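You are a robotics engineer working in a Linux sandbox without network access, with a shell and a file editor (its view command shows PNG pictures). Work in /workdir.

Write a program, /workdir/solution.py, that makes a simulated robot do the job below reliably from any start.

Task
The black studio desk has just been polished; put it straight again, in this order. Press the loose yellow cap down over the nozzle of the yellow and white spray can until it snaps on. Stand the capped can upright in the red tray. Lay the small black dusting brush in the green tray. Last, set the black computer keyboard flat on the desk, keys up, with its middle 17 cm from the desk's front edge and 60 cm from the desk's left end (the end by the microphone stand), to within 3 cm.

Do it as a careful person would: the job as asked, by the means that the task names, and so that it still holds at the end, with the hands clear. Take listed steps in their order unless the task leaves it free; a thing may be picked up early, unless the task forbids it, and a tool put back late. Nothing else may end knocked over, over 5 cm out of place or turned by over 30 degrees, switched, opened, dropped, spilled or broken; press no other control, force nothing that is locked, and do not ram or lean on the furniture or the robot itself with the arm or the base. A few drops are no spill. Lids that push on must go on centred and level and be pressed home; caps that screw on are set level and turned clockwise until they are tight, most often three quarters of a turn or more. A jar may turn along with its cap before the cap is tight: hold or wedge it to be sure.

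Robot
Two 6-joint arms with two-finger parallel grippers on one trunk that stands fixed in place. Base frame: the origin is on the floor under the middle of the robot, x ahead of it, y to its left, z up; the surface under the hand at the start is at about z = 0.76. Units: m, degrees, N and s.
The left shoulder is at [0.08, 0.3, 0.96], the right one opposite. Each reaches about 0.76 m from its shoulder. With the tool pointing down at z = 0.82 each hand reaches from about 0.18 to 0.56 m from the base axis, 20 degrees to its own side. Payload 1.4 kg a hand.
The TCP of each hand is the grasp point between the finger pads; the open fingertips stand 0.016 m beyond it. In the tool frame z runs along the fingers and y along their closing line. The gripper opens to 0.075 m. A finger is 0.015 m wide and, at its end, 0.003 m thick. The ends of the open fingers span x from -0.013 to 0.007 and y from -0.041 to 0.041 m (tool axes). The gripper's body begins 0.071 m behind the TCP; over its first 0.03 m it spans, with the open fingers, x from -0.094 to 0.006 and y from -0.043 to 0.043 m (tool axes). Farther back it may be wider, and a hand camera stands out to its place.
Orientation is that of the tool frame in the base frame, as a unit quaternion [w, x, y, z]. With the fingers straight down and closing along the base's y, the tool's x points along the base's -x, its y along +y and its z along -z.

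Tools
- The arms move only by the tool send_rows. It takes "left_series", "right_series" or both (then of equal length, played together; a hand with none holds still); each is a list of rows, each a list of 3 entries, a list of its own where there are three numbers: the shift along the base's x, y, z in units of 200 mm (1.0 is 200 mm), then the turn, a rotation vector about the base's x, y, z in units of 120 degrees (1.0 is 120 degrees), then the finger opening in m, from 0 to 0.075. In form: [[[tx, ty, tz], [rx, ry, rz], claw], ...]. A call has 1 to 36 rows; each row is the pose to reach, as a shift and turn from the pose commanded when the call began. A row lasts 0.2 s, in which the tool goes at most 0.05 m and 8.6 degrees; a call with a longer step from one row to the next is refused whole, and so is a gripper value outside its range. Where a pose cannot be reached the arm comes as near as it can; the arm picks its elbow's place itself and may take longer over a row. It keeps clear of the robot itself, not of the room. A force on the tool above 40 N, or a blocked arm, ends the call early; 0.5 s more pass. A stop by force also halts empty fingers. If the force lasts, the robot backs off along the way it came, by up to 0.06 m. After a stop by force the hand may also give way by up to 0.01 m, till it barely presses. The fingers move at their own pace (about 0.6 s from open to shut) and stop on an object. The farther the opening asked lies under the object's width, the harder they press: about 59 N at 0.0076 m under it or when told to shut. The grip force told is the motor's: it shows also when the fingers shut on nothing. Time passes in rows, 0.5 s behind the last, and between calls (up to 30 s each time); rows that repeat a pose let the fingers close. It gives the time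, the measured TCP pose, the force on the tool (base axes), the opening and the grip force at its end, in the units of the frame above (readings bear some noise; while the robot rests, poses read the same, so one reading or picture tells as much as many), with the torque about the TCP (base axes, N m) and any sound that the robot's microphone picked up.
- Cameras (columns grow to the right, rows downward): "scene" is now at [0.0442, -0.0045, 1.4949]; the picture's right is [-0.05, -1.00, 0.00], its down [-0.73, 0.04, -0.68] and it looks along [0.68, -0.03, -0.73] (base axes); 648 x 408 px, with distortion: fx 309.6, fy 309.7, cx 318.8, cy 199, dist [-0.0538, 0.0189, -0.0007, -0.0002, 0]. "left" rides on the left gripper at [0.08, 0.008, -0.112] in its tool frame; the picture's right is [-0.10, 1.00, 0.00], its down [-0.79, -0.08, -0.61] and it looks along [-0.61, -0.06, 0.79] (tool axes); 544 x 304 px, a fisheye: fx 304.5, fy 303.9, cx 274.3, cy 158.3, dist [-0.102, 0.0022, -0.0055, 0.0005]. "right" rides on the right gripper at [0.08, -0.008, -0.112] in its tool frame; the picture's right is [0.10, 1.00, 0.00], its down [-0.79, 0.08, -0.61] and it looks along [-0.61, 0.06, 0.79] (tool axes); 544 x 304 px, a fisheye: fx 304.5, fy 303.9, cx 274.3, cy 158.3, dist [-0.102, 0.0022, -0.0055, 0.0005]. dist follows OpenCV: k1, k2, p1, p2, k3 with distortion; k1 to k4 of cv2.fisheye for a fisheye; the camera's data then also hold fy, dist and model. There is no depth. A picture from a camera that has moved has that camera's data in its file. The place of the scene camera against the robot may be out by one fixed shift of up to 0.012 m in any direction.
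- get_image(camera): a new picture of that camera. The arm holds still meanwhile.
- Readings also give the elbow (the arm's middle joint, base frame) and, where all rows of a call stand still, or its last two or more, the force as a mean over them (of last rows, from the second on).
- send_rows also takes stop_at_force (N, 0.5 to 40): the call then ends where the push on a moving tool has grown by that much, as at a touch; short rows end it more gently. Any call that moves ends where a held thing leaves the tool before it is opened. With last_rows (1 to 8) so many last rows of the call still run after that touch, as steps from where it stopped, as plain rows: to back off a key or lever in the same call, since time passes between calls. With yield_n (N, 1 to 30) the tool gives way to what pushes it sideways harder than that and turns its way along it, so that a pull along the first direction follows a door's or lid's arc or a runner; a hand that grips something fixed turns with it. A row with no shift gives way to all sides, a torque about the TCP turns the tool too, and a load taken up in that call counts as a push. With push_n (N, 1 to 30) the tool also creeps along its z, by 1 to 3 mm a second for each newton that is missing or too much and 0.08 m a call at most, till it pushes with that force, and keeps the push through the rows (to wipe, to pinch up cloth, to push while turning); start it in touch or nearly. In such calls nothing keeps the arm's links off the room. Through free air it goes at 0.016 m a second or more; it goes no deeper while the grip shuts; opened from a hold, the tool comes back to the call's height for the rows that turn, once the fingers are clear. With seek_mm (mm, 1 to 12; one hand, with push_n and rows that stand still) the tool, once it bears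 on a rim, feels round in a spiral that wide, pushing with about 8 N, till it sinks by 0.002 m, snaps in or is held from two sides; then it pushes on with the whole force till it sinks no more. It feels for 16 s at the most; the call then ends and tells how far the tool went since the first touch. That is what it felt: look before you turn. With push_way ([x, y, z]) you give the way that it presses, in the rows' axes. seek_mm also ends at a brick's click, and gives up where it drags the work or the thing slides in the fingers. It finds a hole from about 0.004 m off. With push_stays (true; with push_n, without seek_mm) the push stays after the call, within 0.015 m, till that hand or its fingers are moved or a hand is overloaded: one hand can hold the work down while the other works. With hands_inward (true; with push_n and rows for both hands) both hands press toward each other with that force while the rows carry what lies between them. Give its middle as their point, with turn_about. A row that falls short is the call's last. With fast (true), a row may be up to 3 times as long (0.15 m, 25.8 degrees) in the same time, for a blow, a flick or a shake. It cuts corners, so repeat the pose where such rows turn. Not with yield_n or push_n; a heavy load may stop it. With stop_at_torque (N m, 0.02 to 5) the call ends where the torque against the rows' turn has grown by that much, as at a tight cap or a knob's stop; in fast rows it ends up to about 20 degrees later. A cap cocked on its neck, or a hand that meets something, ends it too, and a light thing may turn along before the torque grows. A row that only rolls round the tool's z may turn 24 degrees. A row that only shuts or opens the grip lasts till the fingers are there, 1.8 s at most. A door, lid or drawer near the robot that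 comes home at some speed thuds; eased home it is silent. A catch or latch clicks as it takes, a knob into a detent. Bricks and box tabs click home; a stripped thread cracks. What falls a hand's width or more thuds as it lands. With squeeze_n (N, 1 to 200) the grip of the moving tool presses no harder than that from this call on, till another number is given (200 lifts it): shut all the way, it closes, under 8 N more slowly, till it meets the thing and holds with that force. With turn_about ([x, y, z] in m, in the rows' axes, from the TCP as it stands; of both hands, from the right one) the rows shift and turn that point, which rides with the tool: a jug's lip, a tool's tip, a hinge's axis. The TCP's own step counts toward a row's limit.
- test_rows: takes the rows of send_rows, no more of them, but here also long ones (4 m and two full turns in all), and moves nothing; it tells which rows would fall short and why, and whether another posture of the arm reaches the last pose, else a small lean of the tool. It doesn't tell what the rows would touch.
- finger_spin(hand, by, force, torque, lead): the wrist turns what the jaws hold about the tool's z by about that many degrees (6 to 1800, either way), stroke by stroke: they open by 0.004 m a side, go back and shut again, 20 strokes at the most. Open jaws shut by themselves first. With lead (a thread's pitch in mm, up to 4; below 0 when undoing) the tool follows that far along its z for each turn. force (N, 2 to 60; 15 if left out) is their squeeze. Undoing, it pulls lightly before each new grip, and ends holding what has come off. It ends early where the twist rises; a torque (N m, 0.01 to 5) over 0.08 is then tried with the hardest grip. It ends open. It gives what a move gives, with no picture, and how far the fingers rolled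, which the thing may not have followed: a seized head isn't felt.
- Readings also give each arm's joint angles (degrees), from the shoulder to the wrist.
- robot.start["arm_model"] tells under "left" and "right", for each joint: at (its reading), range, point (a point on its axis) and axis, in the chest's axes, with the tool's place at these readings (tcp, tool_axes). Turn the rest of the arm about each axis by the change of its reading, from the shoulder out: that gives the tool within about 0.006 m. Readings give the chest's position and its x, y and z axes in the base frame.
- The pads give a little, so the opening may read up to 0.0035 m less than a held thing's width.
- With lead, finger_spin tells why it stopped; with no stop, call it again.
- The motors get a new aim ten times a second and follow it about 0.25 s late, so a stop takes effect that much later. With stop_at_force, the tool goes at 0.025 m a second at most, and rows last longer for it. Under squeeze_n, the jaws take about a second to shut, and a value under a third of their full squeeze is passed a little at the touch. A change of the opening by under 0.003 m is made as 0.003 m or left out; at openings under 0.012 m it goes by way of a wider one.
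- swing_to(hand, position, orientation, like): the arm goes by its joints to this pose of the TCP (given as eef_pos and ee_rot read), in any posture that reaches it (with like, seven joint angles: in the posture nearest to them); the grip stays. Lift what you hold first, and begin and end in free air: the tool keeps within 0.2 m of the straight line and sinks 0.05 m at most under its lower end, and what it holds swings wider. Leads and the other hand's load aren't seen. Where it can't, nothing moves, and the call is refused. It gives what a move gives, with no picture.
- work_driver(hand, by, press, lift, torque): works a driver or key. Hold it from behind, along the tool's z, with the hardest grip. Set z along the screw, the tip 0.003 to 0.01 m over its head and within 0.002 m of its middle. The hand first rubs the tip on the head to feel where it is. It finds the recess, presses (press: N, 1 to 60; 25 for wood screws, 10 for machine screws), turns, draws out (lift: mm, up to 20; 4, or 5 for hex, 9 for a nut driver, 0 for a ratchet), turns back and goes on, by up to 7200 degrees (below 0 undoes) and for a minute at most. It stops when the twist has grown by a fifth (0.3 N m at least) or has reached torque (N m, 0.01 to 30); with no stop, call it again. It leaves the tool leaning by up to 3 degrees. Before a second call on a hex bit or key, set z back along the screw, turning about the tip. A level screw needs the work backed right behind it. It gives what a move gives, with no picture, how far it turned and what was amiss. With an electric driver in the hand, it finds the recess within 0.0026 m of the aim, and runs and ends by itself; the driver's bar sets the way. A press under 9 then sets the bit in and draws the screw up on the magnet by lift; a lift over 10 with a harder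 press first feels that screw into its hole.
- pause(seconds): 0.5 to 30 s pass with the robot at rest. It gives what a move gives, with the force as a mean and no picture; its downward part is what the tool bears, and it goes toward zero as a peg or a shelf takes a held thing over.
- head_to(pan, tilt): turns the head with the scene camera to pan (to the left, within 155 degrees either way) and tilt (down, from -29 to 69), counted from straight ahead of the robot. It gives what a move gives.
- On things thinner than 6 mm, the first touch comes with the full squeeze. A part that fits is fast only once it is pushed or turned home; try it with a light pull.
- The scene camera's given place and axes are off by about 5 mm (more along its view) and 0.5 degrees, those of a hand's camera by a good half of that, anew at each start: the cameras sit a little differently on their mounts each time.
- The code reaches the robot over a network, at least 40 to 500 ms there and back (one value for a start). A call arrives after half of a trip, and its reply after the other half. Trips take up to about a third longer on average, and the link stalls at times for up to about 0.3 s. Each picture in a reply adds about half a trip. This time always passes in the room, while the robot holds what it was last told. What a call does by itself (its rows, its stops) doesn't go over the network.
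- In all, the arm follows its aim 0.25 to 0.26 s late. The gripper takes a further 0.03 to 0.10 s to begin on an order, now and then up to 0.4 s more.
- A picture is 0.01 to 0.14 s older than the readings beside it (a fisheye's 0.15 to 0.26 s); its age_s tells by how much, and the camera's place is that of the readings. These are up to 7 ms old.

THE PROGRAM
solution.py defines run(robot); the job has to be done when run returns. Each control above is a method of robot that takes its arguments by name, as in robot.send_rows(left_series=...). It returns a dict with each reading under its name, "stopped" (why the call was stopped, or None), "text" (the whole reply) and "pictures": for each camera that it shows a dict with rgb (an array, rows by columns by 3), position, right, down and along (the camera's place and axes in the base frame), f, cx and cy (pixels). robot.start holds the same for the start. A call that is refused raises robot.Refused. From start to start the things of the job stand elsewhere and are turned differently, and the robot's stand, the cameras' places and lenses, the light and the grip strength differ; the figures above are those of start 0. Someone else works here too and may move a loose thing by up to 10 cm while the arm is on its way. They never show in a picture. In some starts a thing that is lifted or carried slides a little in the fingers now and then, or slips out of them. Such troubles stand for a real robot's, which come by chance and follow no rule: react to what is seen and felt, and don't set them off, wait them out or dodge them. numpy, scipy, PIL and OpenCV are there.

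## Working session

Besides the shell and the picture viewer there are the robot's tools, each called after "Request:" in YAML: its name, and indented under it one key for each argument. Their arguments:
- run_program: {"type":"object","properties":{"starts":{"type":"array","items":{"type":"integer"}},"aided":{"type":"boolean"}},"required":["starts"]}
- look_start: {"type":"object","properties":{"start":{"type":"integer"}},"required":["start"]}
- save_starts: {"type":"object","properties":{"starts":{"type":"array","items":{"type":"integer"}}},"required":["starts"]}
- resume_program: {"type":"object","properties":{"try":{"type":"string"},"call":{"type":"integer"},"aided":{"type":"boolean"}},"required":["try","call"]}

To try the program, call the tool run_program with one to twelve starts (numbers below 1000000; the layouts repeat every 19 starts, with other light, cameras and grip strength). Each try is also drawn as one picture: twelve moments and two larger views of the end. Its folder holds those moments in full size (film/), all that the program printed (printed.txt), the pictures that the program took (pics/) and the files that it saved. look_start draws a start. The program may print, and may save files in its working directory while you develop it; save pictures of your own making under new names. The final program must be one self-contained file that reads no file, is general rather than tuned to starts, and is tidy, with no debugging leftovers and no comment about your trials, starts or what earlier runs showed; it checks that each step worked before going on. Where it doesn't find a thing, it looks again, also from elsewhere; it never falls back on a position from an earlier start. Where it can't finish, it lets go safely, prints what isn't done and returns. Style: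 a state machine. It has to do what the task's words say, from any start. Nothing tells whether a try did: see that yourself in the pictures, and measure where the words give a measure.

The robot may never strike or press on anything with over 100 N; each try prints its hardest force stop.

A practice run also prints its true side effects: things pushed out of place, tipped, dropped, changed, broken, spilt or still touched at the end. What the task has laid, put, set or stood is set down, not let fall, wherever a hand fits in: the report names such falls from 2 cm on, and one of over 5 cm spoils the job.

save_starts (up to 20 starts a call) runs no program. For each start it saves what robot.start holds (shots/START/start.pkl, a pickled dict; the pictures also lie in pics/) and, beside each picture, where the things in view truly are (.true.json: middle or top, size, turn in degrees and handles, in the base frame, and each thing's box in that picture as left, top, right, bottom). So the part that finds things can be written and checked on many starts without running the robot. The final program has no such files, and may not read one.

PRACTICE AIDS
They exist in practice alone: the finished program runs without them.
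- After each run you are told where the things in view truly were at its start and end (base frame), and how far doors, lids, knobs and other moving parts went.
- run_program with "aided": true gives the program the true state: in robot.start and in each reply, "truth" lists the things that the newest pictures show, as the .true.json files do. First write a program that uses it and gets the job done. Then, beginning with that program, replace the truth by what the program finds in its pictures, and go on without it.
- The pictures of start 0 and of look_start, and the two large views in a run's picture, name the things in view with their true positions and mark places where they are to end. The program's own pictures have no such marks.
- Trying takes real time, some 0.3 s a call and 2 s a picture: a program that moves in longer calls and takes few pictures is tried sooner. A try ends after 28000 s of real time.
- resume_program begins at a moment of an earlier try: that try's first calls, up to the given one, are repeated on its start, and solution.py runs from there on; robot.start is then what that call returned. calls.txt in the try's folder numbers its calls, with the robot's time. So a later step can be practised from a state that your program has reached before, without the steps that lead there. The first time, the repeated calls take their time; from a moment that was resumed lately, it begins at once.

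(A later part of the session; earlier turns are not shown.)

```bash
cd /workdir/dev && cat show.sh; ./show.sh 64 | cut -c1-220 | tail -150
```

```text
#!/bin/bash
# show.sh START [grep pattern] : newest run of that start
d=$(ls -d /workdir/runs/*_start$1 | tail -1); echo $d
sed 's/  */ /g; s/\[ /[/g; s/ \]/]/g; s/\. / /g; s/\.\]/]/g' $d/log.txt | grep -v '^\.\.\.\.' | grep -E "${2:-.}" | cut -c1-${3:-260}
 115 r [457 -106 791] miss [0.1 -0.5 -1.1 0.3 0 0.3] w75.1
 L 117 err [-21.3 -4.7 1.8 -5.4 0.3 1.8] agr 1.00 cap [457 -107 760] 0.0/1.0 gre? [537 -355 760] 0.0/1.0 
 119 r [456 -109 825] miss [0.7 1.7 4.9 0.6 -0.2 0.3] w51.6
 L 121 err [-21.4 -5.3 1.7 -5.3 0.1 1.8] agr 0.99 can? [471 -246 760] 0.0/1.0 cap [456 -111 795] 0.0/1.0 tilt 0.6 gre? [537 -355 760] 0.0/1.0 bru? [427 -174 760] 1.0/0.0 inhand [17 -1 23.9]
 slide 2.3 cap True
== bring_cap 122 t 174.6
 123 r [407 -255 998] miss [2.1 1.5 0.4 0.3 -0.1 -0.4] w51.3
 L 125 err [-22.8 -9.3 2.2 -5 -0.7 2.4] agr 0.97 can [472 -246 760] 1.0/1.0 cap [403 -257 968] 1.0/1.0 tilt 0.9 red [589 -237 760] 1.0/0.9 gre [537 -355 760] 1.0/1.0 bru [427 -174 760] 1.0/0.0 inhand [18.7 -1.2 21.8]
 126 r [470 -246 997] miss [1.7 1.8 0.2 -0.2 -0.1 0.1] w51.3
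 L 128 err [-22.6 -9.3 2.6 -5 -0.5 2.3] agr 0.97 can [472 -246 760] 1.0/0.6 cap [469 -248 969] 1.0/1.0 tilt 0.2 red [589 -237 760] 1.0/1.0 gre? [536 -355 760] 1.0/0.0 bru [427 -174 760] 1.0/0.0 inhand [18.9 -1.3 21.5]
 129 r [476 -245 971] miss [-4.1 0.7 -2 0.1 0.8 0.3] w55.4
 130 r [473 -243 969] miss [-1.2 -2 -0.2 -0.3 0.3 -0.2] w55.4
 131 r [472 -244 969] miss [0.2 -0.5 0.6 -0 -0.1 -0.1] w55.4
== seat_cap 132 t 189.0
 L 133 err [-22.4 -9.8 2.1 -5 -0.6 2.7] agr 1.00 can [472 -246 760] 1.0/1.0 cap [472 -245 939] 1.0/1.0 tilt 0.2 red [590 -237 760] 1.0/1.0 gre [536 -355 760] 1.0/1.0 bru [427 -174 760] 1.0/0.0 inhand [18.6 -1.2 22]
 134 r [472 -244 965] miss [-0.4 -0.5 -1.3 -0 0.3 -0.1] w55.4
 135 r [473 -244 954] miss [-1.2 -0.5 -0.8 -0 -0.1 -0.1] F [-0 -0 -2] w55.4
 L 137 err [-24.7 -9.8 1 -5.5 -0.7 2.5] agr 0.96 can [471 -245 760] 1.0/1.0 cap [472 -245 924] 0.8/1.0 tilt 0.5 red [590 -237 760] 1.0/1.0 gre [537 -355 760] 1.0/0.9 bru [427 -174 760] 1.0/0.0 inhand [18.7 -1.1 21.9]
== press_cap 138 t 192.6
 139 r [472 -243 954] miss [0.7 -0.5 0.3 0 -0.2 -0.1] F [-0 -0 -4] ft [-1.3, 0.2, 3.7] lag [27.3 5.4] w55.1
 140 r [472 -244 953] miss [0.6 0.3 0.5 -0.1 -0.3 0.2] F [-0 -0 -6] ft [1.9, 0.9, 8.8] lag [39.3 7.8] w55.1
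 141 r [471 -243 953] miss [1.1 -0.5 0.8 -0 -0.4 -0] F [-0 -0 -8] ft [-1.2, 0.4, 9.8] lag [51 10.1] w55.1
 142 r [469 -244 953] miss [2.9 0.4 1.3 0.1 -0.6 0.1] F [-0 -0 -10] ft [2.3, -0.1, 10.3] lag [55.5 11.1] w55.1
 143 r [470 -244 952] miss [2.7 0.5 1.8 0.1 -1 0] F [-0 -0 -12] ft [-3.6, -0.9, 13.0] lag [67.7 13.5] w55.1
 144 r [468 -245 952] miss [4.4 0.6 2.1 0.2 -0.7 -0.2] F [-0 -0 -14] ft [-0.6, 0.5, 12.5] lag [76.8 15.5] w55.1
 145 r [468 -244 951] miss [4 0.3 3.3 0.1 -1.3 -0.2] F [-0 -0 -16] ft [-2.5, -1.3, 16.7] lag [87.9 17.8] w55.1
 146 r [467 -244 950] miss [5.2 -0.1 3.5 0.1 -0.9 -0.1] F [-0 -0 -18] ft [1.6, -0.7, 18.2] lag [97.2 20] w55.1
 ** 147 ['heard: snap']
 147 r [467 -244 944] miss [5.9 0.3 10.1 0.3 -2.5 -0.1] F [-0 -0 -20] ft [-1.1, -0.5, 20.6] lag [103.6 21.3] w55.1
 148 r [469 -244 950] miss [3 0.2 2.2 -0 -0.6 0.1] F [-0 -0 -12] ft [0.6, -0.4, 11.4] lag [64.9 13.1] w55.1
 149 r [470 -245 950] miss [2.2 0.8 1.5 -0.2 -0.4 0] F [-0 -0 -6] ft [-2.9, -0.4, 0.9] lag [25.2 5.5] w55.1
 150 r [471 -244 951] miss [1.5 0.4 0.7 -0 -0.2 -0] w55.1
 L 152 err [-23 -9.3 1.9 -5.1 -0.7 2.6] agr 0.96 can [470 -245 760] 1.0/1.0 cap [470 -245 924] 0.4/1.0 tilt 0.8 red [590 -237 760] 1.0/1.0 gre [537 -355 760] 0.0/0.9 bru [427 -174 760] 1.0/0.0 inhand [17.8 -1.2 20.3]
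== lift_can 153 t 209.1
 153 r [472 -244 967] miss [-1.2 -0.3 -1.8 0 0.2 -0.1] F [0 0 2] w55.1
 L 155 err [-21.7 -10.1 3.9 -4.8 -0.8 2.9] agr 1.00 can [471 -245 777] 1.0/1.0 tilt 0.3 red [590 -237 760] 1.0/1.0 gre [537 -355 760] 1.0/1.0 bru [428 -174 760] 1.0/0.0 inhand [123.3 -1.4 145.8]
 156 r [471 -244 997] miss [0.2 -0.1 0.8 0 0.4 -0.1] F [0 0 2] w55.1
 L 158 err [-22.8 -9.5 3.6 -5 -0.6 2.7] agr 1.00 can [471 -245 806] 1.0/1.0 tilt 0.0 red [590 -237 760] 1.0/1.0 gre? [536 -355 760] 1.0/0.0 bru [428 -174 760] 1.0/0.0 inhand [123.4 -1.3 145.8]
 slide 0.9 can True
== stand_can 159 t 214.7
 160 r [592 -235 1007] miss [-1.8 -0.7 -11.2 0.1 1.3 0.5] F [0 0 2] w55.1
 L 162 err [-22.2 -9.3 3.9 -4.6 -0.6 2.6] agr 1.00 can [594 -237 815] 1.0/1.0 tilt 1.2 red [590 -237 760] 0.9/0.0 gre [537 -355 760] 0.9/0.0 bru [428 -174 760] 1.0/0.0 inhand [122.8 -1.3 145.9]
 163 r [587 -237 976] miss [3.6 1.1 7 -0.2 -1.4 -0.1] F [0 0 2] w55.1
 164 r [590 -236 979] miss [0 -0.4 4.2 0.1 -0.5 -0.3] F [0 0 2] w55.1
 165 r [592 -237 983] miss [-1.8 1.2 0.1 -0.1 0.3 0.2] F [0 0 2] w55.1
 166 r [590 -236 984] miss [-0.2 -0.4 -1 0.1 0.3 0] F [0 0 2] w55.1
 L 168 err [-21.7 -10.7 4.5 -4.4 -0.5 2.6] agr 1.00 can [591 -239 794] 1.0/1.0 tilt 0.4 red [590 -237 760] 0.9/0.0 gre [537 -355 760] 1.0/0.0 bru [428 -174 760] 1.0/0.0 inhand [122.5 -1.2 146.1]
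 169 r [590 -237 984] miss [-0.3 -0.9 -4.8 -0 0.3 -0.2] F [0 0 2] w55.1
 170 r [589 -238 974] miss [1 0.5 0.8 0.1 -0.1 0] F [0 0 2] w55.1
 171 r [589 -236 964] miss [0.9 -1.1 5.3 -0.1 -0.5 -0.2] F [0 0 2] w55.1
 172 r [591 -238 964] miss [-0.7 1.2 1 0.1 0.1 0.2] F [0 0 2] w55.1
 173 r [590 -237 963] miss [-0 0.7 -2.7 0.1 -0 0.2] F [0 0 2] w55.1
 174 r [590 -237 958] miss [0.4 1.1 -1.9 -0 -0 0.2] F [0 0 2] w55.1
 175 r [590 -237 956] miss [0.6 0.8 -4.3 -0 -0.2 0] F [-0 -0 -3] w55.1
 176 r [591 -237 957] miss [-1.1 -0.1 -0.8 0 0 -0.1] w55.1
 178 r [553 -252 1001] miss [1.4 0.1 1.6 0.3 -0.6 0.2] w75.1
== survey 179 t 238.0
 180 r [320 -448 1002] miss [-0.5 -1.9 -2 -0.3 0.6 0.1] w75.1
 S {'keyboard': (536, 353, -1), 'desk': (356, 798, 0), 'can': (593, -240, 153), 'red tray': (588, -238, -89), 'green tray': (538, -355, -1), 'brush': (429, -174, 7)} off [-0.0119 -0.1555] spare 0.0034 -0.1639
== take_brush 185 t 246.6
 187 r [379 -183 816] miss [1.4 2 3.2 0 -0.7 -0.1] w48.1
 L 189 err [-20.1 -7.7 2.7 -5 0.2 2.6] agr 0.94 can [592 -240 763] 1.0/0.0 red [588 -237 760] 1.0/1.0 gre [538 -355 760] 1.0/0.9 bru [428 -175 760] 0.0/0.9 
 190 r [400 -179 825] miss [2.7 0.7 3.4 0.7 -0.2 0.1] w48.1
 191 r [415 -176 812] miss [-1.3 -0.2 -1.8 0.1 0.5 -0.1] w48.1
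 L 193 err [-21.9 -8 3.4 -5 -0.1 2.2] agr 0.94 can [592 -240 763] 1.0/1.0 red [588 -237 760] 0.0/1.0 gre [538 -355 760] 0.0/0.9 bru [428 -175 760] 1.0/1.0 
 194 r [427 -177 783] miss [1.7 1.7 0.9 0.2 -0.5 -0.2] w48.1
 195 r [428 -175 783] miss [0.2 -0.2 0.6 -0.2 -0.3 0.2] w48.1
 L 197 err [-22.1 -10.7 5.7 -4.9 -0.4 2.5] agr 0.94 can [592 -240 763] 1.0/0.0 red [588 -238 760] 0.0/1.0 gre [538 -354 760] 0.0/0.9 bru [429 -175 760] 1.0/0.9 
 199 r [428 -177 832] miss [0.1 0.1 -0.5 -0.2 0.2 -0] w27.5
 L 201 err [-22.5 -10.8 4.2 -5 -0.4 2] agr 0.90 can? [592 -240 763] 1.0/1.0 red [588 -238 760] 0.0/1.0 gre [538 -354 760] 0.0/0.8 bru [429 -177 804] 0.9/0.9 tilt 1.3 inhand [11.7 -0.7 23.6]
 slide 1.8 brush True
== lay_brush 202 t 269.9
 203 r [535 -355 830] miss [1.1 0.9 1.2 0.1 -0.2 0.4] w27.5
 L 205 err [-19.3 -4.6 5.4 -4.4 0 2.6] agr 0.99 can [592 -240 763] 1.0/1.0 red [588 -237 760] 0.9/1.0 gre [537 -356 760] 1.0/1.0 bru [536 -350 804] 0.6/1.0 tilt 2.2 inhand [12.2 -1.4 23.6]
 206 r [539 -355 823] miss [-3 -0.3 -4.2 0.1 0.3 -0.1] w27.5
 207 r [537 -355 821] miss [-1.3 -0.4 -1.6 0.1 0.3 0] w27.5
 L 209 err [-19.3 -5.4 5.3 -4.3 0 2.6] agr 0.99 can [592 -240 763] 1.0/1.0 red [588 -237 760] 0.8/1.0 gre [537 -357 760] 1.0/1.0 bru [536 -357 795] 0.9/1.0 tilt 1.1 inhand [12.5 -2.1 21.4]
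 210 r [536 -356 813] miss [0.2 -0.2 1.3 -0 0.1 -0] w27.5
 211 r [533 -356 806] miss [2.7 -0.1 3 -0.1 -0.6 -0.1] w27.5
 212 r [536 -356 804] miss [0.6 0.1 0.7 0 -0.1 0] w27.5
 213 r [537 -355 800] miss [-0.7 -0.5 -0.3 -0.1 0.1 -0.3] w27.5
 214 r [536 -356 795] miss [1 0.3 -0.3 0 -0.2 0.2] w27.5
 215 r [536 -356 790] miss [1.2 0.3 0.1 0 -0.4 0.1] w27.5
 216 r [536 -356 789] miss [1.4 0.5 -2.8 0 -0.3 0.2] F [-0 -0 -3] w27.5
 217 r [537 -356 790] miss [-0.8 0.3 -1 -0.1 0.1 -0] w27.5
 219 r [506 -358 842] miss [-0.3 0.3 -1.6 -0.2 0.5 0] w47.6
== survey 220 t 293.4
 221 r [320 -451 1002] miss [-0.4 1.4 -2.4 0.2 0.6 0.1] w47.6
 S {'keyboard': (535, 352, -1), 'desk': (355, 797, 0), 'can': (591, -240, 153), 'red tray': (587, -238, -89), 'green tray': (537, -356, -1), 'brush': (540, -354, 1)} off [-0.0119 -0.1559] spare 0.0043 0.0025
== shift_keyboard 226 t 302.0
 228 l [525 609 836] miss [3.4 1.4 5.5 0.9 -0.7 0.5] w0.0
 229 l [531 612 835] miss [-2.4 -1.4 -8.3 -0.6 0.9 0.1] w0.0
 230 l [527 609 821] miss [1.6 2 5.8 0.6 -0.4 -0.1] w0.0
 231 l [530 612 829] miss [-1.8 -1.2 -3 -0.1 0.1 0.1] w0.0
 234 l [534 618 805] miss [-5.8 -6.9 -16.6 -2 2.1 -0] w0.0
!! shift_keyboard: the left hand is held up
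== back_off 235 t 333.1
== survey 235 t 333.1
 236 l [60 560 999] miss [0.5 0.1 1.3 -2.6 -0.3 -0.2] w0.0
 S {'keyboard': (535, 352, -1), 'desk': (355, 797, 0), 'can': (592, -240, 153), 'red tray': (590, -237, -89), 'green tray': (537, -356, -1), 'brush': (541, -354, 1)} off [-0.0118 -0.1559] spare 0.0065 0.0022
== shift_keyboard 240 t 343.0
 242 l [529 610 847] miss [-0.3 0.1 -5.6 -0.1 0.4 0.4] w0.0
 243 l [529 611 826] miss [-0.6 -0.8 0.4 -0.1 0.2 0] w0.0
 246 l [529 611 790] miss [-0.2 -0.7 -1 -0.1 0.2 0] w0.0
 247 l [524 608 775] miss [4.3 2 4.6 0.5 -1.4 -0.3] F [-0 -0 -3] w0.0
 248 l [524 608 775] miss [4.4 1.9 0.9 0.5 -0.9 -0.3] F [-0 -0 -3] w0.0
 249 l [524 609 775] miss [4.2 1.6 -3.1 0.7 -1 -0.3] F [-0 -0 -3] w0.0
 250 l [524 609 774] miss [4.5 1.4 -6.6 1 -0.7 -0.3] F [-0 -0 -3] w0.0
 251 l [524 606 779] miss [4.5 4.2 9.9 1.4 -1 -0] w0.0
 252 l [530 613 782] miss [-1.5 -2.7 -2.9 -0.5 0.3 -0.2] w0.0
 253 l [528 609 775] miss [0.6 1.1 3.8 0.1 -0.2 -0.1] w0.0
 254 l [527 608 778] miss [1.5 2 1 0.5 -0.6 -0] w0.0
 255 l [528 610 779] miss [0.3 0.6 -0.1 -0 -0.2 0.1] w0.0
 256 l [528 605 781] miss [0.1 -2.2 -2.1 -0.3 0.3 0.1] w0.0
 257 l [528 598 781] miss [0.2 0.3 -1.9 -0.1 0.5 0.2] F [-0 -0.2 -0] w0.0
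 258 l [527 591 781] miss [0.9 0.3 -2 -0.2 0.1 -0.1] F [-0 -0.2 -0] w0.0
 259 l [528 584 780] miss [0.1 -0.1 -1.4 0.1 0.1 0.1] F [-0 -0.2 -0] w0.0
 260 l [528 581 782] miss [-0.1 -3.8 -3 -0.3 0.4 -0.1] F [-0 -0.2 -0] w0.0
 261 l [528 580 781] miss [0 -6.5 -2.3 -1 0.4 -0.7] F [-0 -0.6 -0] w0.0
 262 l [528 580 781] miss [0.3 -6.5 -1.7 -1 0.4 -0.7] F [-0 -1.6 -0.1] w0.0
 263 l [528 580 781] miss [-0.1 -3.9 -1.7 -0.8 0.2 -0.5] F [-0 -2.6 -0.2] w0.0
 264 l [528 579 779] miss [-0.3 -3.3 -0.2 -0.8 0.1 -0.3] F [-0.1 -3.6 -0.3] ft [-0.7, 4.7, 0.2] lag [31.3 5.5] w0.0
 265 l [528 578 779] miss [-0.1 -3.1 0.5 -0.6 0.1 -0.4] F [-0.1 -4.6 -0.4] ft [-8.0, -1.6, 1.7] lag [37.8 6.8] w0.0
 266 l [528 578 779] miss [-0.1 -3.6 -0.1 -0.9 0.4 -0.3] F [-0.1 -5.6 -0.4] ft [5.0, 10.5, -1.7] lag [42.8 7.6] w0.0
 267 l [528 575 778] miss [-0.4 -1.5 0.6 -0.4 0 -0.1] F [-0.1 -6.6 -0.5] ft [0.8, 7.2, 1.7] lag [49.8 9.5] w0.0
 268 l [528 574 779] miss [0.3 -3 0.3 -0.3 0.1 -0.3] F [-0.1 -6.7 -0.5] ft [1.4, 8.6, -1.0] lag [48.7 8.6] w0.0
 269 l [527 571 779] miss [1 -0.9 0.1 -0.1 -0.2 -0.1] F [-0.1 -7 -0.6] ft [2.5, 11.6, -3.0] lag [49.5 8.8] w0.0
 270 l [527 562 779] miss [0.4 -1.2 0.4 -0.8 -0.1 -0.1] F [-0.1 -7.1 -0.6] ft [3.3, 10.8, -1.1] lag [48.5 8.9] w0.0
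 271 l [526 555 778] miss [1.9 -2.8 0.6 -0.2 -0.2 -0.2] F [-0.1 -7.2 -0.6] ft [2.4, 10.6, -1.5] lag [50.6 8.9] w0.0
 272 l [525 549 778] miss [2.2 -3.9 0.7 -0.4 0.1 -0.5] F [-0.1 -7.5 -0.6] ft [5.8, 12.4, -3.8] lag [53.4 9.4] w0.0
 273 l [526 541 778] miss [1 -2.2 1.1 -0.4 0.1 -0.4] F [-0.1 -7.9 -0.6] ft [2.9, 10.6, -1.8] lag [54.3 9.7] w0.0
 274 l [526 532 777] miss [1.9 -1 1.7 -0 -0.1 -0] F [-0.1 -8.1 -0.6] ft [2.5, 11.2, -0.8] lag [54.2 9.5] w0.0
 275 l [525 522 778] miss [1.9 -0.3 1.4 -0.2 -0.1 -0.1] F [-0.1 -8.2 -0.7] ft [5.4, 11.6, -0.9] lag [53.9 9.7] w0.0
 276 l [526 513 777] miss [1.3 -0.9 2.1 -0.2 -0.2 -0.2] F [-0.1 -8.2 -0.7] ft [2.4, 10.7, -1.2] lag [54.5 9.8] w0.0
 277 l [526 501 777] miss [1.2 2.4 2.1 -0 -0.1 0.4] F [-0.1 -8.3 -0.7] ft [3.8, 9.1, -1.3] lag [51.6 9.5] w0.0
 278 l [525 489 777] miss [1.4 1.5 1.8 -0 0 0.4] F [-0.1 -8 -0.6] ft [2.8, 10.3, -1.7] lag [50.4 9.3] w0.0
 279 l [525 480 777] miss [1.8 -0.2 1.7 0 -0 0.1] F [-0.1 -7.9 -0.6] ft [2.8, 10.5, -2.4] lag [50.5 9.2] w0.0
 280 l [526 471 778] miss [1 -1.1 0.9 -0.2 0.1 -0.1] F [-0.1 -7.9 -0.6] ft [6.5, 12.2, -3.9] lag [51.2 9.4] w0.0
 281 l [525 459 778] miss [1.2 1.4 0.8 -0.1 0.2 0] F [-0.1 -8 -0.6] ft [2.8, 8.1, -2.1] lag [49.2 9.4] w0.0
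 282 l [524 450 777] miss [2.1 -0.7 2 0.2 -0.1 -0.2] F [-0.1 -7.8 -0.6] ft [2.8, 9.3, -2.4] lag [49.8 9.2] w0.0
 283 l [525 439 778] miss [1.3 1.1 1.5 0.2 -0.2 -0.1] F [-0.1 -7.9 -0.6] ft [1.9, 7.8, -2.0] lag [48.2 9] w0.0
 284 l [525 430 778] miss [1 -1.5 1 0 -0.2 0.2] F [-0.1 -7.7 -0.6] ft [3.3, 8.9, -1.8] lag [49.5 8.9] w0.0
 285 l [523 423 777] miss [2.5 0.1 2.1 0.2 0 0.3] F [-0.1 -7.9 -0.6] ft [2.8, 9.2, -1.7] lag [48.5 8.7] w0.0
 286 l [524 441 785] miss [1.7 0.2 -1.8 -0.3 0.6 -0.3] w0.0
 287 l [527 442 835] miss [-0.6 -0.7 -2.1 -0 0.3 -0] w0.0
== survey 288 t 418.5
 289 l [60 558 998] miss [0.4 1.4 2.1 0.3 -0.2 -0.3] w0.0
 S {'keyboard': (531, 198, 0), 'desk': (355, 797, 0), 'can': (592, -240, 152), 'red tray': (586, -238, -89), 'green tray': (537, -356, -1), 'brush': (540, -354, 0)} off [-0.0078 -0.0014] spare 0.0020 0.0029
== finish 293 t 428.0
!! The desk is put straight.
```

```bash
cd /workdir/dev && cat p7_arm.py
```

```text
# ---------------------------------------------------------------- the robot

STIFFNESS = np.array([80.0, 80.0, 80.0, 10.0, 10.0, 10.0])  # of the joints, N m per radian
FRICTION = np.array([0.1, 0.48, 0.33, 0.2, 0.14, 0.15])  # degrees by which the joints trail, as a first guess
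MOST_DRIFT = np.array([1.5, 3.0, 3.0, 3.0, 2.0, 2.0])  # degrees that may be made up for in free air
OPEN = 0.075


class Link:
    """The robot's controls and its newest readings."""

    def __init__(self, robot):
        self.robot = robot
        self.readings = robot.start
        self.heard_snap = False

    def call(self, control, **arguments):
        try:
            reply = getattr(self.robot, control)(**arguments)
        except self.robot.Refused as refusal:
            raise Trouble(f"{control} was refused: {refusal}") from refusal
        if "left_eef_pos" in reply:
            self.readings = reply
        self.heard_snap |= any(row.startswith("heard") and "snap" in row for row in reply["text"].splitlines())
        return reply

    def picture(self, camera):
        return self.call("get_image", camera=camera)["pictures"][camera]


class Arm:
    """One arm. Poses are true ones: `kinematics` have the error that was last seen, `usual` its
    running mean, and `as_read` none. The joints are soft, so commands lead the wanted angles by
    `drift`, by the friction in each joint's `way`, and by what it takes to exert `force`."""

    def __init__(self, link, side):
        start = link.readings
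        self.link, self.side = link, side
        self.with_error = functools.partial(Kinematics, start["arm_model"][side], np.array(start["chest position"]))
        self.kinematics = self.as_read = self.with_error()
        self.usual = None
        self.base = self.kinematics.points[0] * [1, 1, 0]
        self.mount = self.reading.inv() @ lens_pose(start["pictures"][side])
        self.command = self.aim = self.reading
        self.claw = OPEN
        self.drift, self.way, self.force = np.zeros(6), np.zeros(6), np.zeros(3)
        self.friction = FRICTION.copy()

    def read(self, name):
        return self.link.readings[f"{self.side}_{name}"]

    @property
    def reading(self):
        w, x, y, z = self.read("ee_rot")
        return Pose(self.read("eef_pos"), Rotation.from_quat([x, y, z, w]).as_matrix())

    def corrected(self, reading, kinematics):
        return reading.nudged(kinematics.forward(self.joints)[0].minus(self.as_read.forward(self.joints)[0]))

    @property
    def pose(self):
        return self.corrected(self.reading, self.kinematics)

    @property
    def joints(self):
        return np.array(self.read("joint angles"))[self.kinematics.keep]

    @property
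    def width(self):
        return self.read("grip_width")

    def angles(self, poses):
        """The joints' angles, from the present ones on, as the tool passes the poses."""
        angles = [self.joints]
        for pose in poses:
            angles.append(self.kinematics.inverse(pose, angles[-1]))
            if angles[-1] is None:
                raise Trouble(f"the {self.side} arm cannot reach")
        return angles

    def slack(self, pose):
        """Degrees that the tightest joint has left at the pose, before its end, a stretched
        elbow or the hand's camera meeting the upper arm; negative if out of reach."""
        q = self.kinematics.inverse(pose)
        if q is None:
            return -1.0
        low, high = self.kinematics.range.T
        gap = off_segment(pose.apply(HAND_CAMERA), *self.kinematics.forward(q)[1][1:3]) - 0.055
        return float(min((q - low).min(), (high - q).min(), (q[2] - 12) / 2, 168 - q[2], np.degrees(gap / 0.15)))

    def raised(self, pose, z, drawn_in=0.0):
        """The pose at no less than this height, drawn toward the arm's base till it is in reach."""
        pose, inward = pose.shifted(max(z - pose.p[2], 0.0) * UP), -level(self.bearing(pose.p))
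        spare = max(np.hypot(*(pose.p - self.base)[:2]) - 0.26, 0.0)
        for shift in np.arange(min(drawn_in, spare), spare, 0.015):
            if self.slack(pose.shifted(shift * inward)) > 2:
                return pose.shifted(shift * inward)
        return pose.shifted(spare * inward)

    def eased(self, pose, share):
        """The pose turned by this share of the way to fingers down, where the wrist has most slack."""
        return pose.nudged(share * Pose(pose.p, tool_axes(self.bearing(pose.p), 15)).minus(pose))

    def polar(self, bearing, radius, z, pitch=0.0):
        return Pose(self.base + radius * level(bearing) + z * UP, tool_axes(bearing, pitch))

    def bearing(self, point):
        return heading(point - self.base)

    def wrist(self, pose):
        """The wrist's frame with the tool at this pose. It hinges in the arm's upright plane."""
        centre = pose.apply(WRIST_CENTRE)
        hinge = level(self.bearing(centre) + 90)
        x = unit(np.cross(hinge, pose.R[:, 2]))
        return Pose(centre, np.c_[x, hinge, np.cross(x, hinge)])

    def sweep(self, start, goal, step=7.0):
        """Poses on the way between two poses that is straight in the joints; None if there is none."""
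        a, b = self.kinematics.inverse(start), self.kinematics.inverse(goal)
        if a is None or b is None:
            return None
        count = int(np.abs(b - a).max() / step) + 1
        return [self.kinematics.forward(q)[0] for q in np.linspace(a, b, count + 1)[1:-1]] + [goal]

    def give(self, jacobian, force):
        """The angles by which the joints give while the tool exerts this force."""
        return np.degrees(jacobian[:3].T @ force / STIFFNESS)

    def commands(self, poses, force):
        """What to command so that the tool passes the poses while its force changes to `force`."""
        angles, forces, commands = self.angles(poses), np.linspace(self.force, force, len(poses) + 1), []
        for pose, before, q, exerted in zip(poses, angles, angles[1:], forces[1:]):
            self.way = np.where(np.abs(q - before) > 0.07, np.sign(q - before), self.way)
            tool, _, jacobian = self.kinematics.forward(q)
            lead = self.drift + self.way * self.friction + self.give(jacobian, exerted)
            commands.append(pose.nudged(self.as_read.forward(q + lead)[0].minus(tool)))
        return commands

    def rows(self, commands):
        rows, spin = [], np.zeros(3)
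        for command in commands:
            shift, nearest = np.split(command.minus(self.command), 2)
            other_way = nearest - 2 * np.pi * unit(nearest)
            spin = other_way if np.linalg.norm(other_way - spin) < np.linalg.norm(nearest - spin) else nearest
            rows.append([(shift / 0.2).tolist(), (np.degrees(spin) / 120).tolist(), self.claw])
        return {self.side + "_series": rows}

    def can_follow(self, poses):
        """Asks the robot, which knows its own body, whether the poses are in reach."""
        try:
            angles = self.angles(poses)[:0:-(len(poses) // 36 + 1)][::-1]
            reply = self.link.call("test_rows", **self.rows([self.as_read.forward(q)[0] for q in angles]))
        except Trouble:
            return False
        return "fall short" not in reply["text"]

    def send(self, commands, **options):
        """Plays commands, in steps that a row can take."""
        steps = []
        for command in commands:
            steps += line(steps[-1] if steps else self.command, command, 0.048, 8.3)
        for first in range(0, len(steps), 36):
            batch = steps[first:first + 36]
            reply = self.link.call("send_rows", **self.rows(batch), **options)
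            self.command = batch[-1]
            if reply["stopped"] or "out of reach" in reply["text"]:
                self.link.call("pause", seconds=1.0)
                self.command = self.reading
            elif "leant on" not in reply["text"]:
                continue
            self.aim, self.drift, self.force = self.pose, np.zeros(6), np.zeros(3)
            raise Trouble(f"the {self.side} arm was hindered: {reply['stopped'] or 'by its reach or by a touch'}")

    def follow(self, poses, force=None, free=True):
        """Moves through the poses. In free air, what is missed at the end is made up for from then on."""
        force = self.force if force is None else np.array(force, float)
        way, joints = self.way, self.joints
        commands = self.commands(poses, force)
        self.aim, self.force = poses[-1], force
        self.send(commands + commands[-1:])
        if free:
            short = self.in_joints(self.missed)
            turned_back = (way * self.way < 0) & (np.abs(self.joints - joints).max() < 5)
            friction = np.clip(self.friction + 0.4 * short * self.way * turned_back, 0.5 * FRICTION, 1.7 * FRICTION)
            drift = self.drift + 0.9 * short - (friction - self.friction) * self.way
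            self.drift, self.friction = np.clip(drift, -MOST_DRIFT, MOST_DRIFT), friction

    @property
    def missed(self):
        return self.aim.minus(self.pose)

    @property
    def strain(self):
        """Degrees by which the wrist is bent away from its command."""
        return float(np.degrees(np.linalg.norm(self.command.minus(self.reading)[3:])))

    def in_joints(self, delta):
        jacobian = self.kinematics.forward(self.joints)[2]
        return np.degrees(np.linalg.solve(jacobian.T @ jacobian + 1e-5 * np.eye(6), jacobian.T @ delta))

    def move(self, goal, step=0.025, **how):
        self.follow(line(self.aim, goal, step), **how)

    def settle(self, goal, within=0.0015, step=0.02, force=None):
        """Moves to the goal in free air, and on until the readings show it there."""
        drifts = []
        for _ in range(5):
            drifts.append(self.drift)
            self.move(goal, step, force=force)
            if np.linalg.norm(self.missed * [1, 1, 0.6, 0.1, 0.1, 0.1]) < within:
                return
            if self.missed[2] < -0.014:
                break
        if np.linalg.norm(self.missed[:3]) > 0.006:
            self.aim, self.drift = self.pose, drifts[0]
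            raise Trouble(f"the {self.side} hand is held up")
        if np.abs(self.drift - drifts[1]).max() > 1.0:  # what no lead makes up for is a touch, not drift
            self.drift = drifts[1]

    def bear_on(self, way, sticks=False):
        """In touch with something: returns the force along `way` that would undo the present lag,
        and makes up for the part of the miss that this force does not explain. Where the touch
        sticks, a small miss to the side is let be, as making up for it would only press sideways."""
        jacobian = self.kinematics.forward(self.joints)[2]
        per_newton = jacobian @ np.radians(self.give(jacobian, way))
        lacking = (self.missed[:3] @ way) / (per_newton[:3] @ way)
        unexplained = self.missed - lacking * per_newton
        if sticks:
            aside = self.missed[:3] - (self.missed[:3] @ way) * way
            unexplained[:3] = aside - np.clip(aside, -0.0015, 0.0015)
        self.drift = self.drift + 0.6 * self.in_joints(unexplained)
        return lacking

    def grip(self, opening, rows=5, **options):
        self.claw = opening
        self.send([self.command] * rows, **options)

    def view(self):
        """A picture of the hand's camera, placed by what is known of the hand's error."""
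        view = View(self.link.picture(self.side), self.mount)
        view.pose = self.corrected(view.told, self.kinematics)
        view.prior = self.corrected(view.told, self.usual or self.as_read)
        view.spread = spread(0.004, 0.003, 1.2, 1.2) if self.usual else UNKNOWN_HAND
        for solid in finger_solids(self.width) + [PALM]:
            view.paint_hull(view.free, view.pose.apply(solid), 0, 6)
        return view

    def learn(self, view):
        """Takes on the error that puts the hand where its picture was fitted."""
        before = self.pose
        for _ in range(2):
            effects = np.c_[np.eye(6, 3), np.radians(self.kinematics.forward(self.joints)[2][:, 3:])]
            miss = view.pose.minus(self.corrected(view.told, self.kinematics))
            self.kinematics = self.with_error(self.kinematics.error + np.linalg.solve(effects, miss))
        self.aim = self.aim.nudged(self.pose.minus(before))
        self.usual = self.with_error(0.75 * (self.usual or self.kinematics).error + 0.25 * self.kinematics.error)

    def solids(self):
        return ([self.pose.apply(solid) for solid in hand_solids(self.width)]
                + [self.wrist(self.pose).apply(solid) for solid in WRIST]
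                + link_solids(self.kinematics.forward(self.joints)[1]))


class Head:
    """The scene camera. For each direction, `errors` lead from its pose as told to its pose as fitted."""

    def __init__(self, link, arms):
        self.link, self.arms = link, arms
        self.errors, self.direction = {}, None

    def view(self, direction):
        if direction != self.direction:
            self.link.call("head_to", pan=direction[0], tilt=direction[1])
            self.direction = direction
        view = View(self.link.picture("scene"))
        view.pose = view.prior = view.told @ self.errors.get(direction, Pose())
        view.spread = spread(0.002, 0.002, 0.15, 0.15) if direction in self.errors else spread(0.012, 0.008, 0.7, 0.6)
        for arm in self.arms:
            for solid in arm.solids():
                view.paint_hull(view.free, solid, 0, 3)
        return view

    def learn(self, view):
        self.errors[self.direction] = view.told.inv() @ view.pose


def line(start, goal, step=0.025, turn_step=6.0):
    """Poses on the straight way from the start, which is left out, to the goal."""
    delta = goal.minus(start)
    count = int(max(np.linalg.norm(delta[:3]) / step, np.degrees(np.linalg.norm(delta[3:])) / turn_step)) + 1
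    return [start.nudged(delta * k / count) for k in range(1, count + 1)]
```

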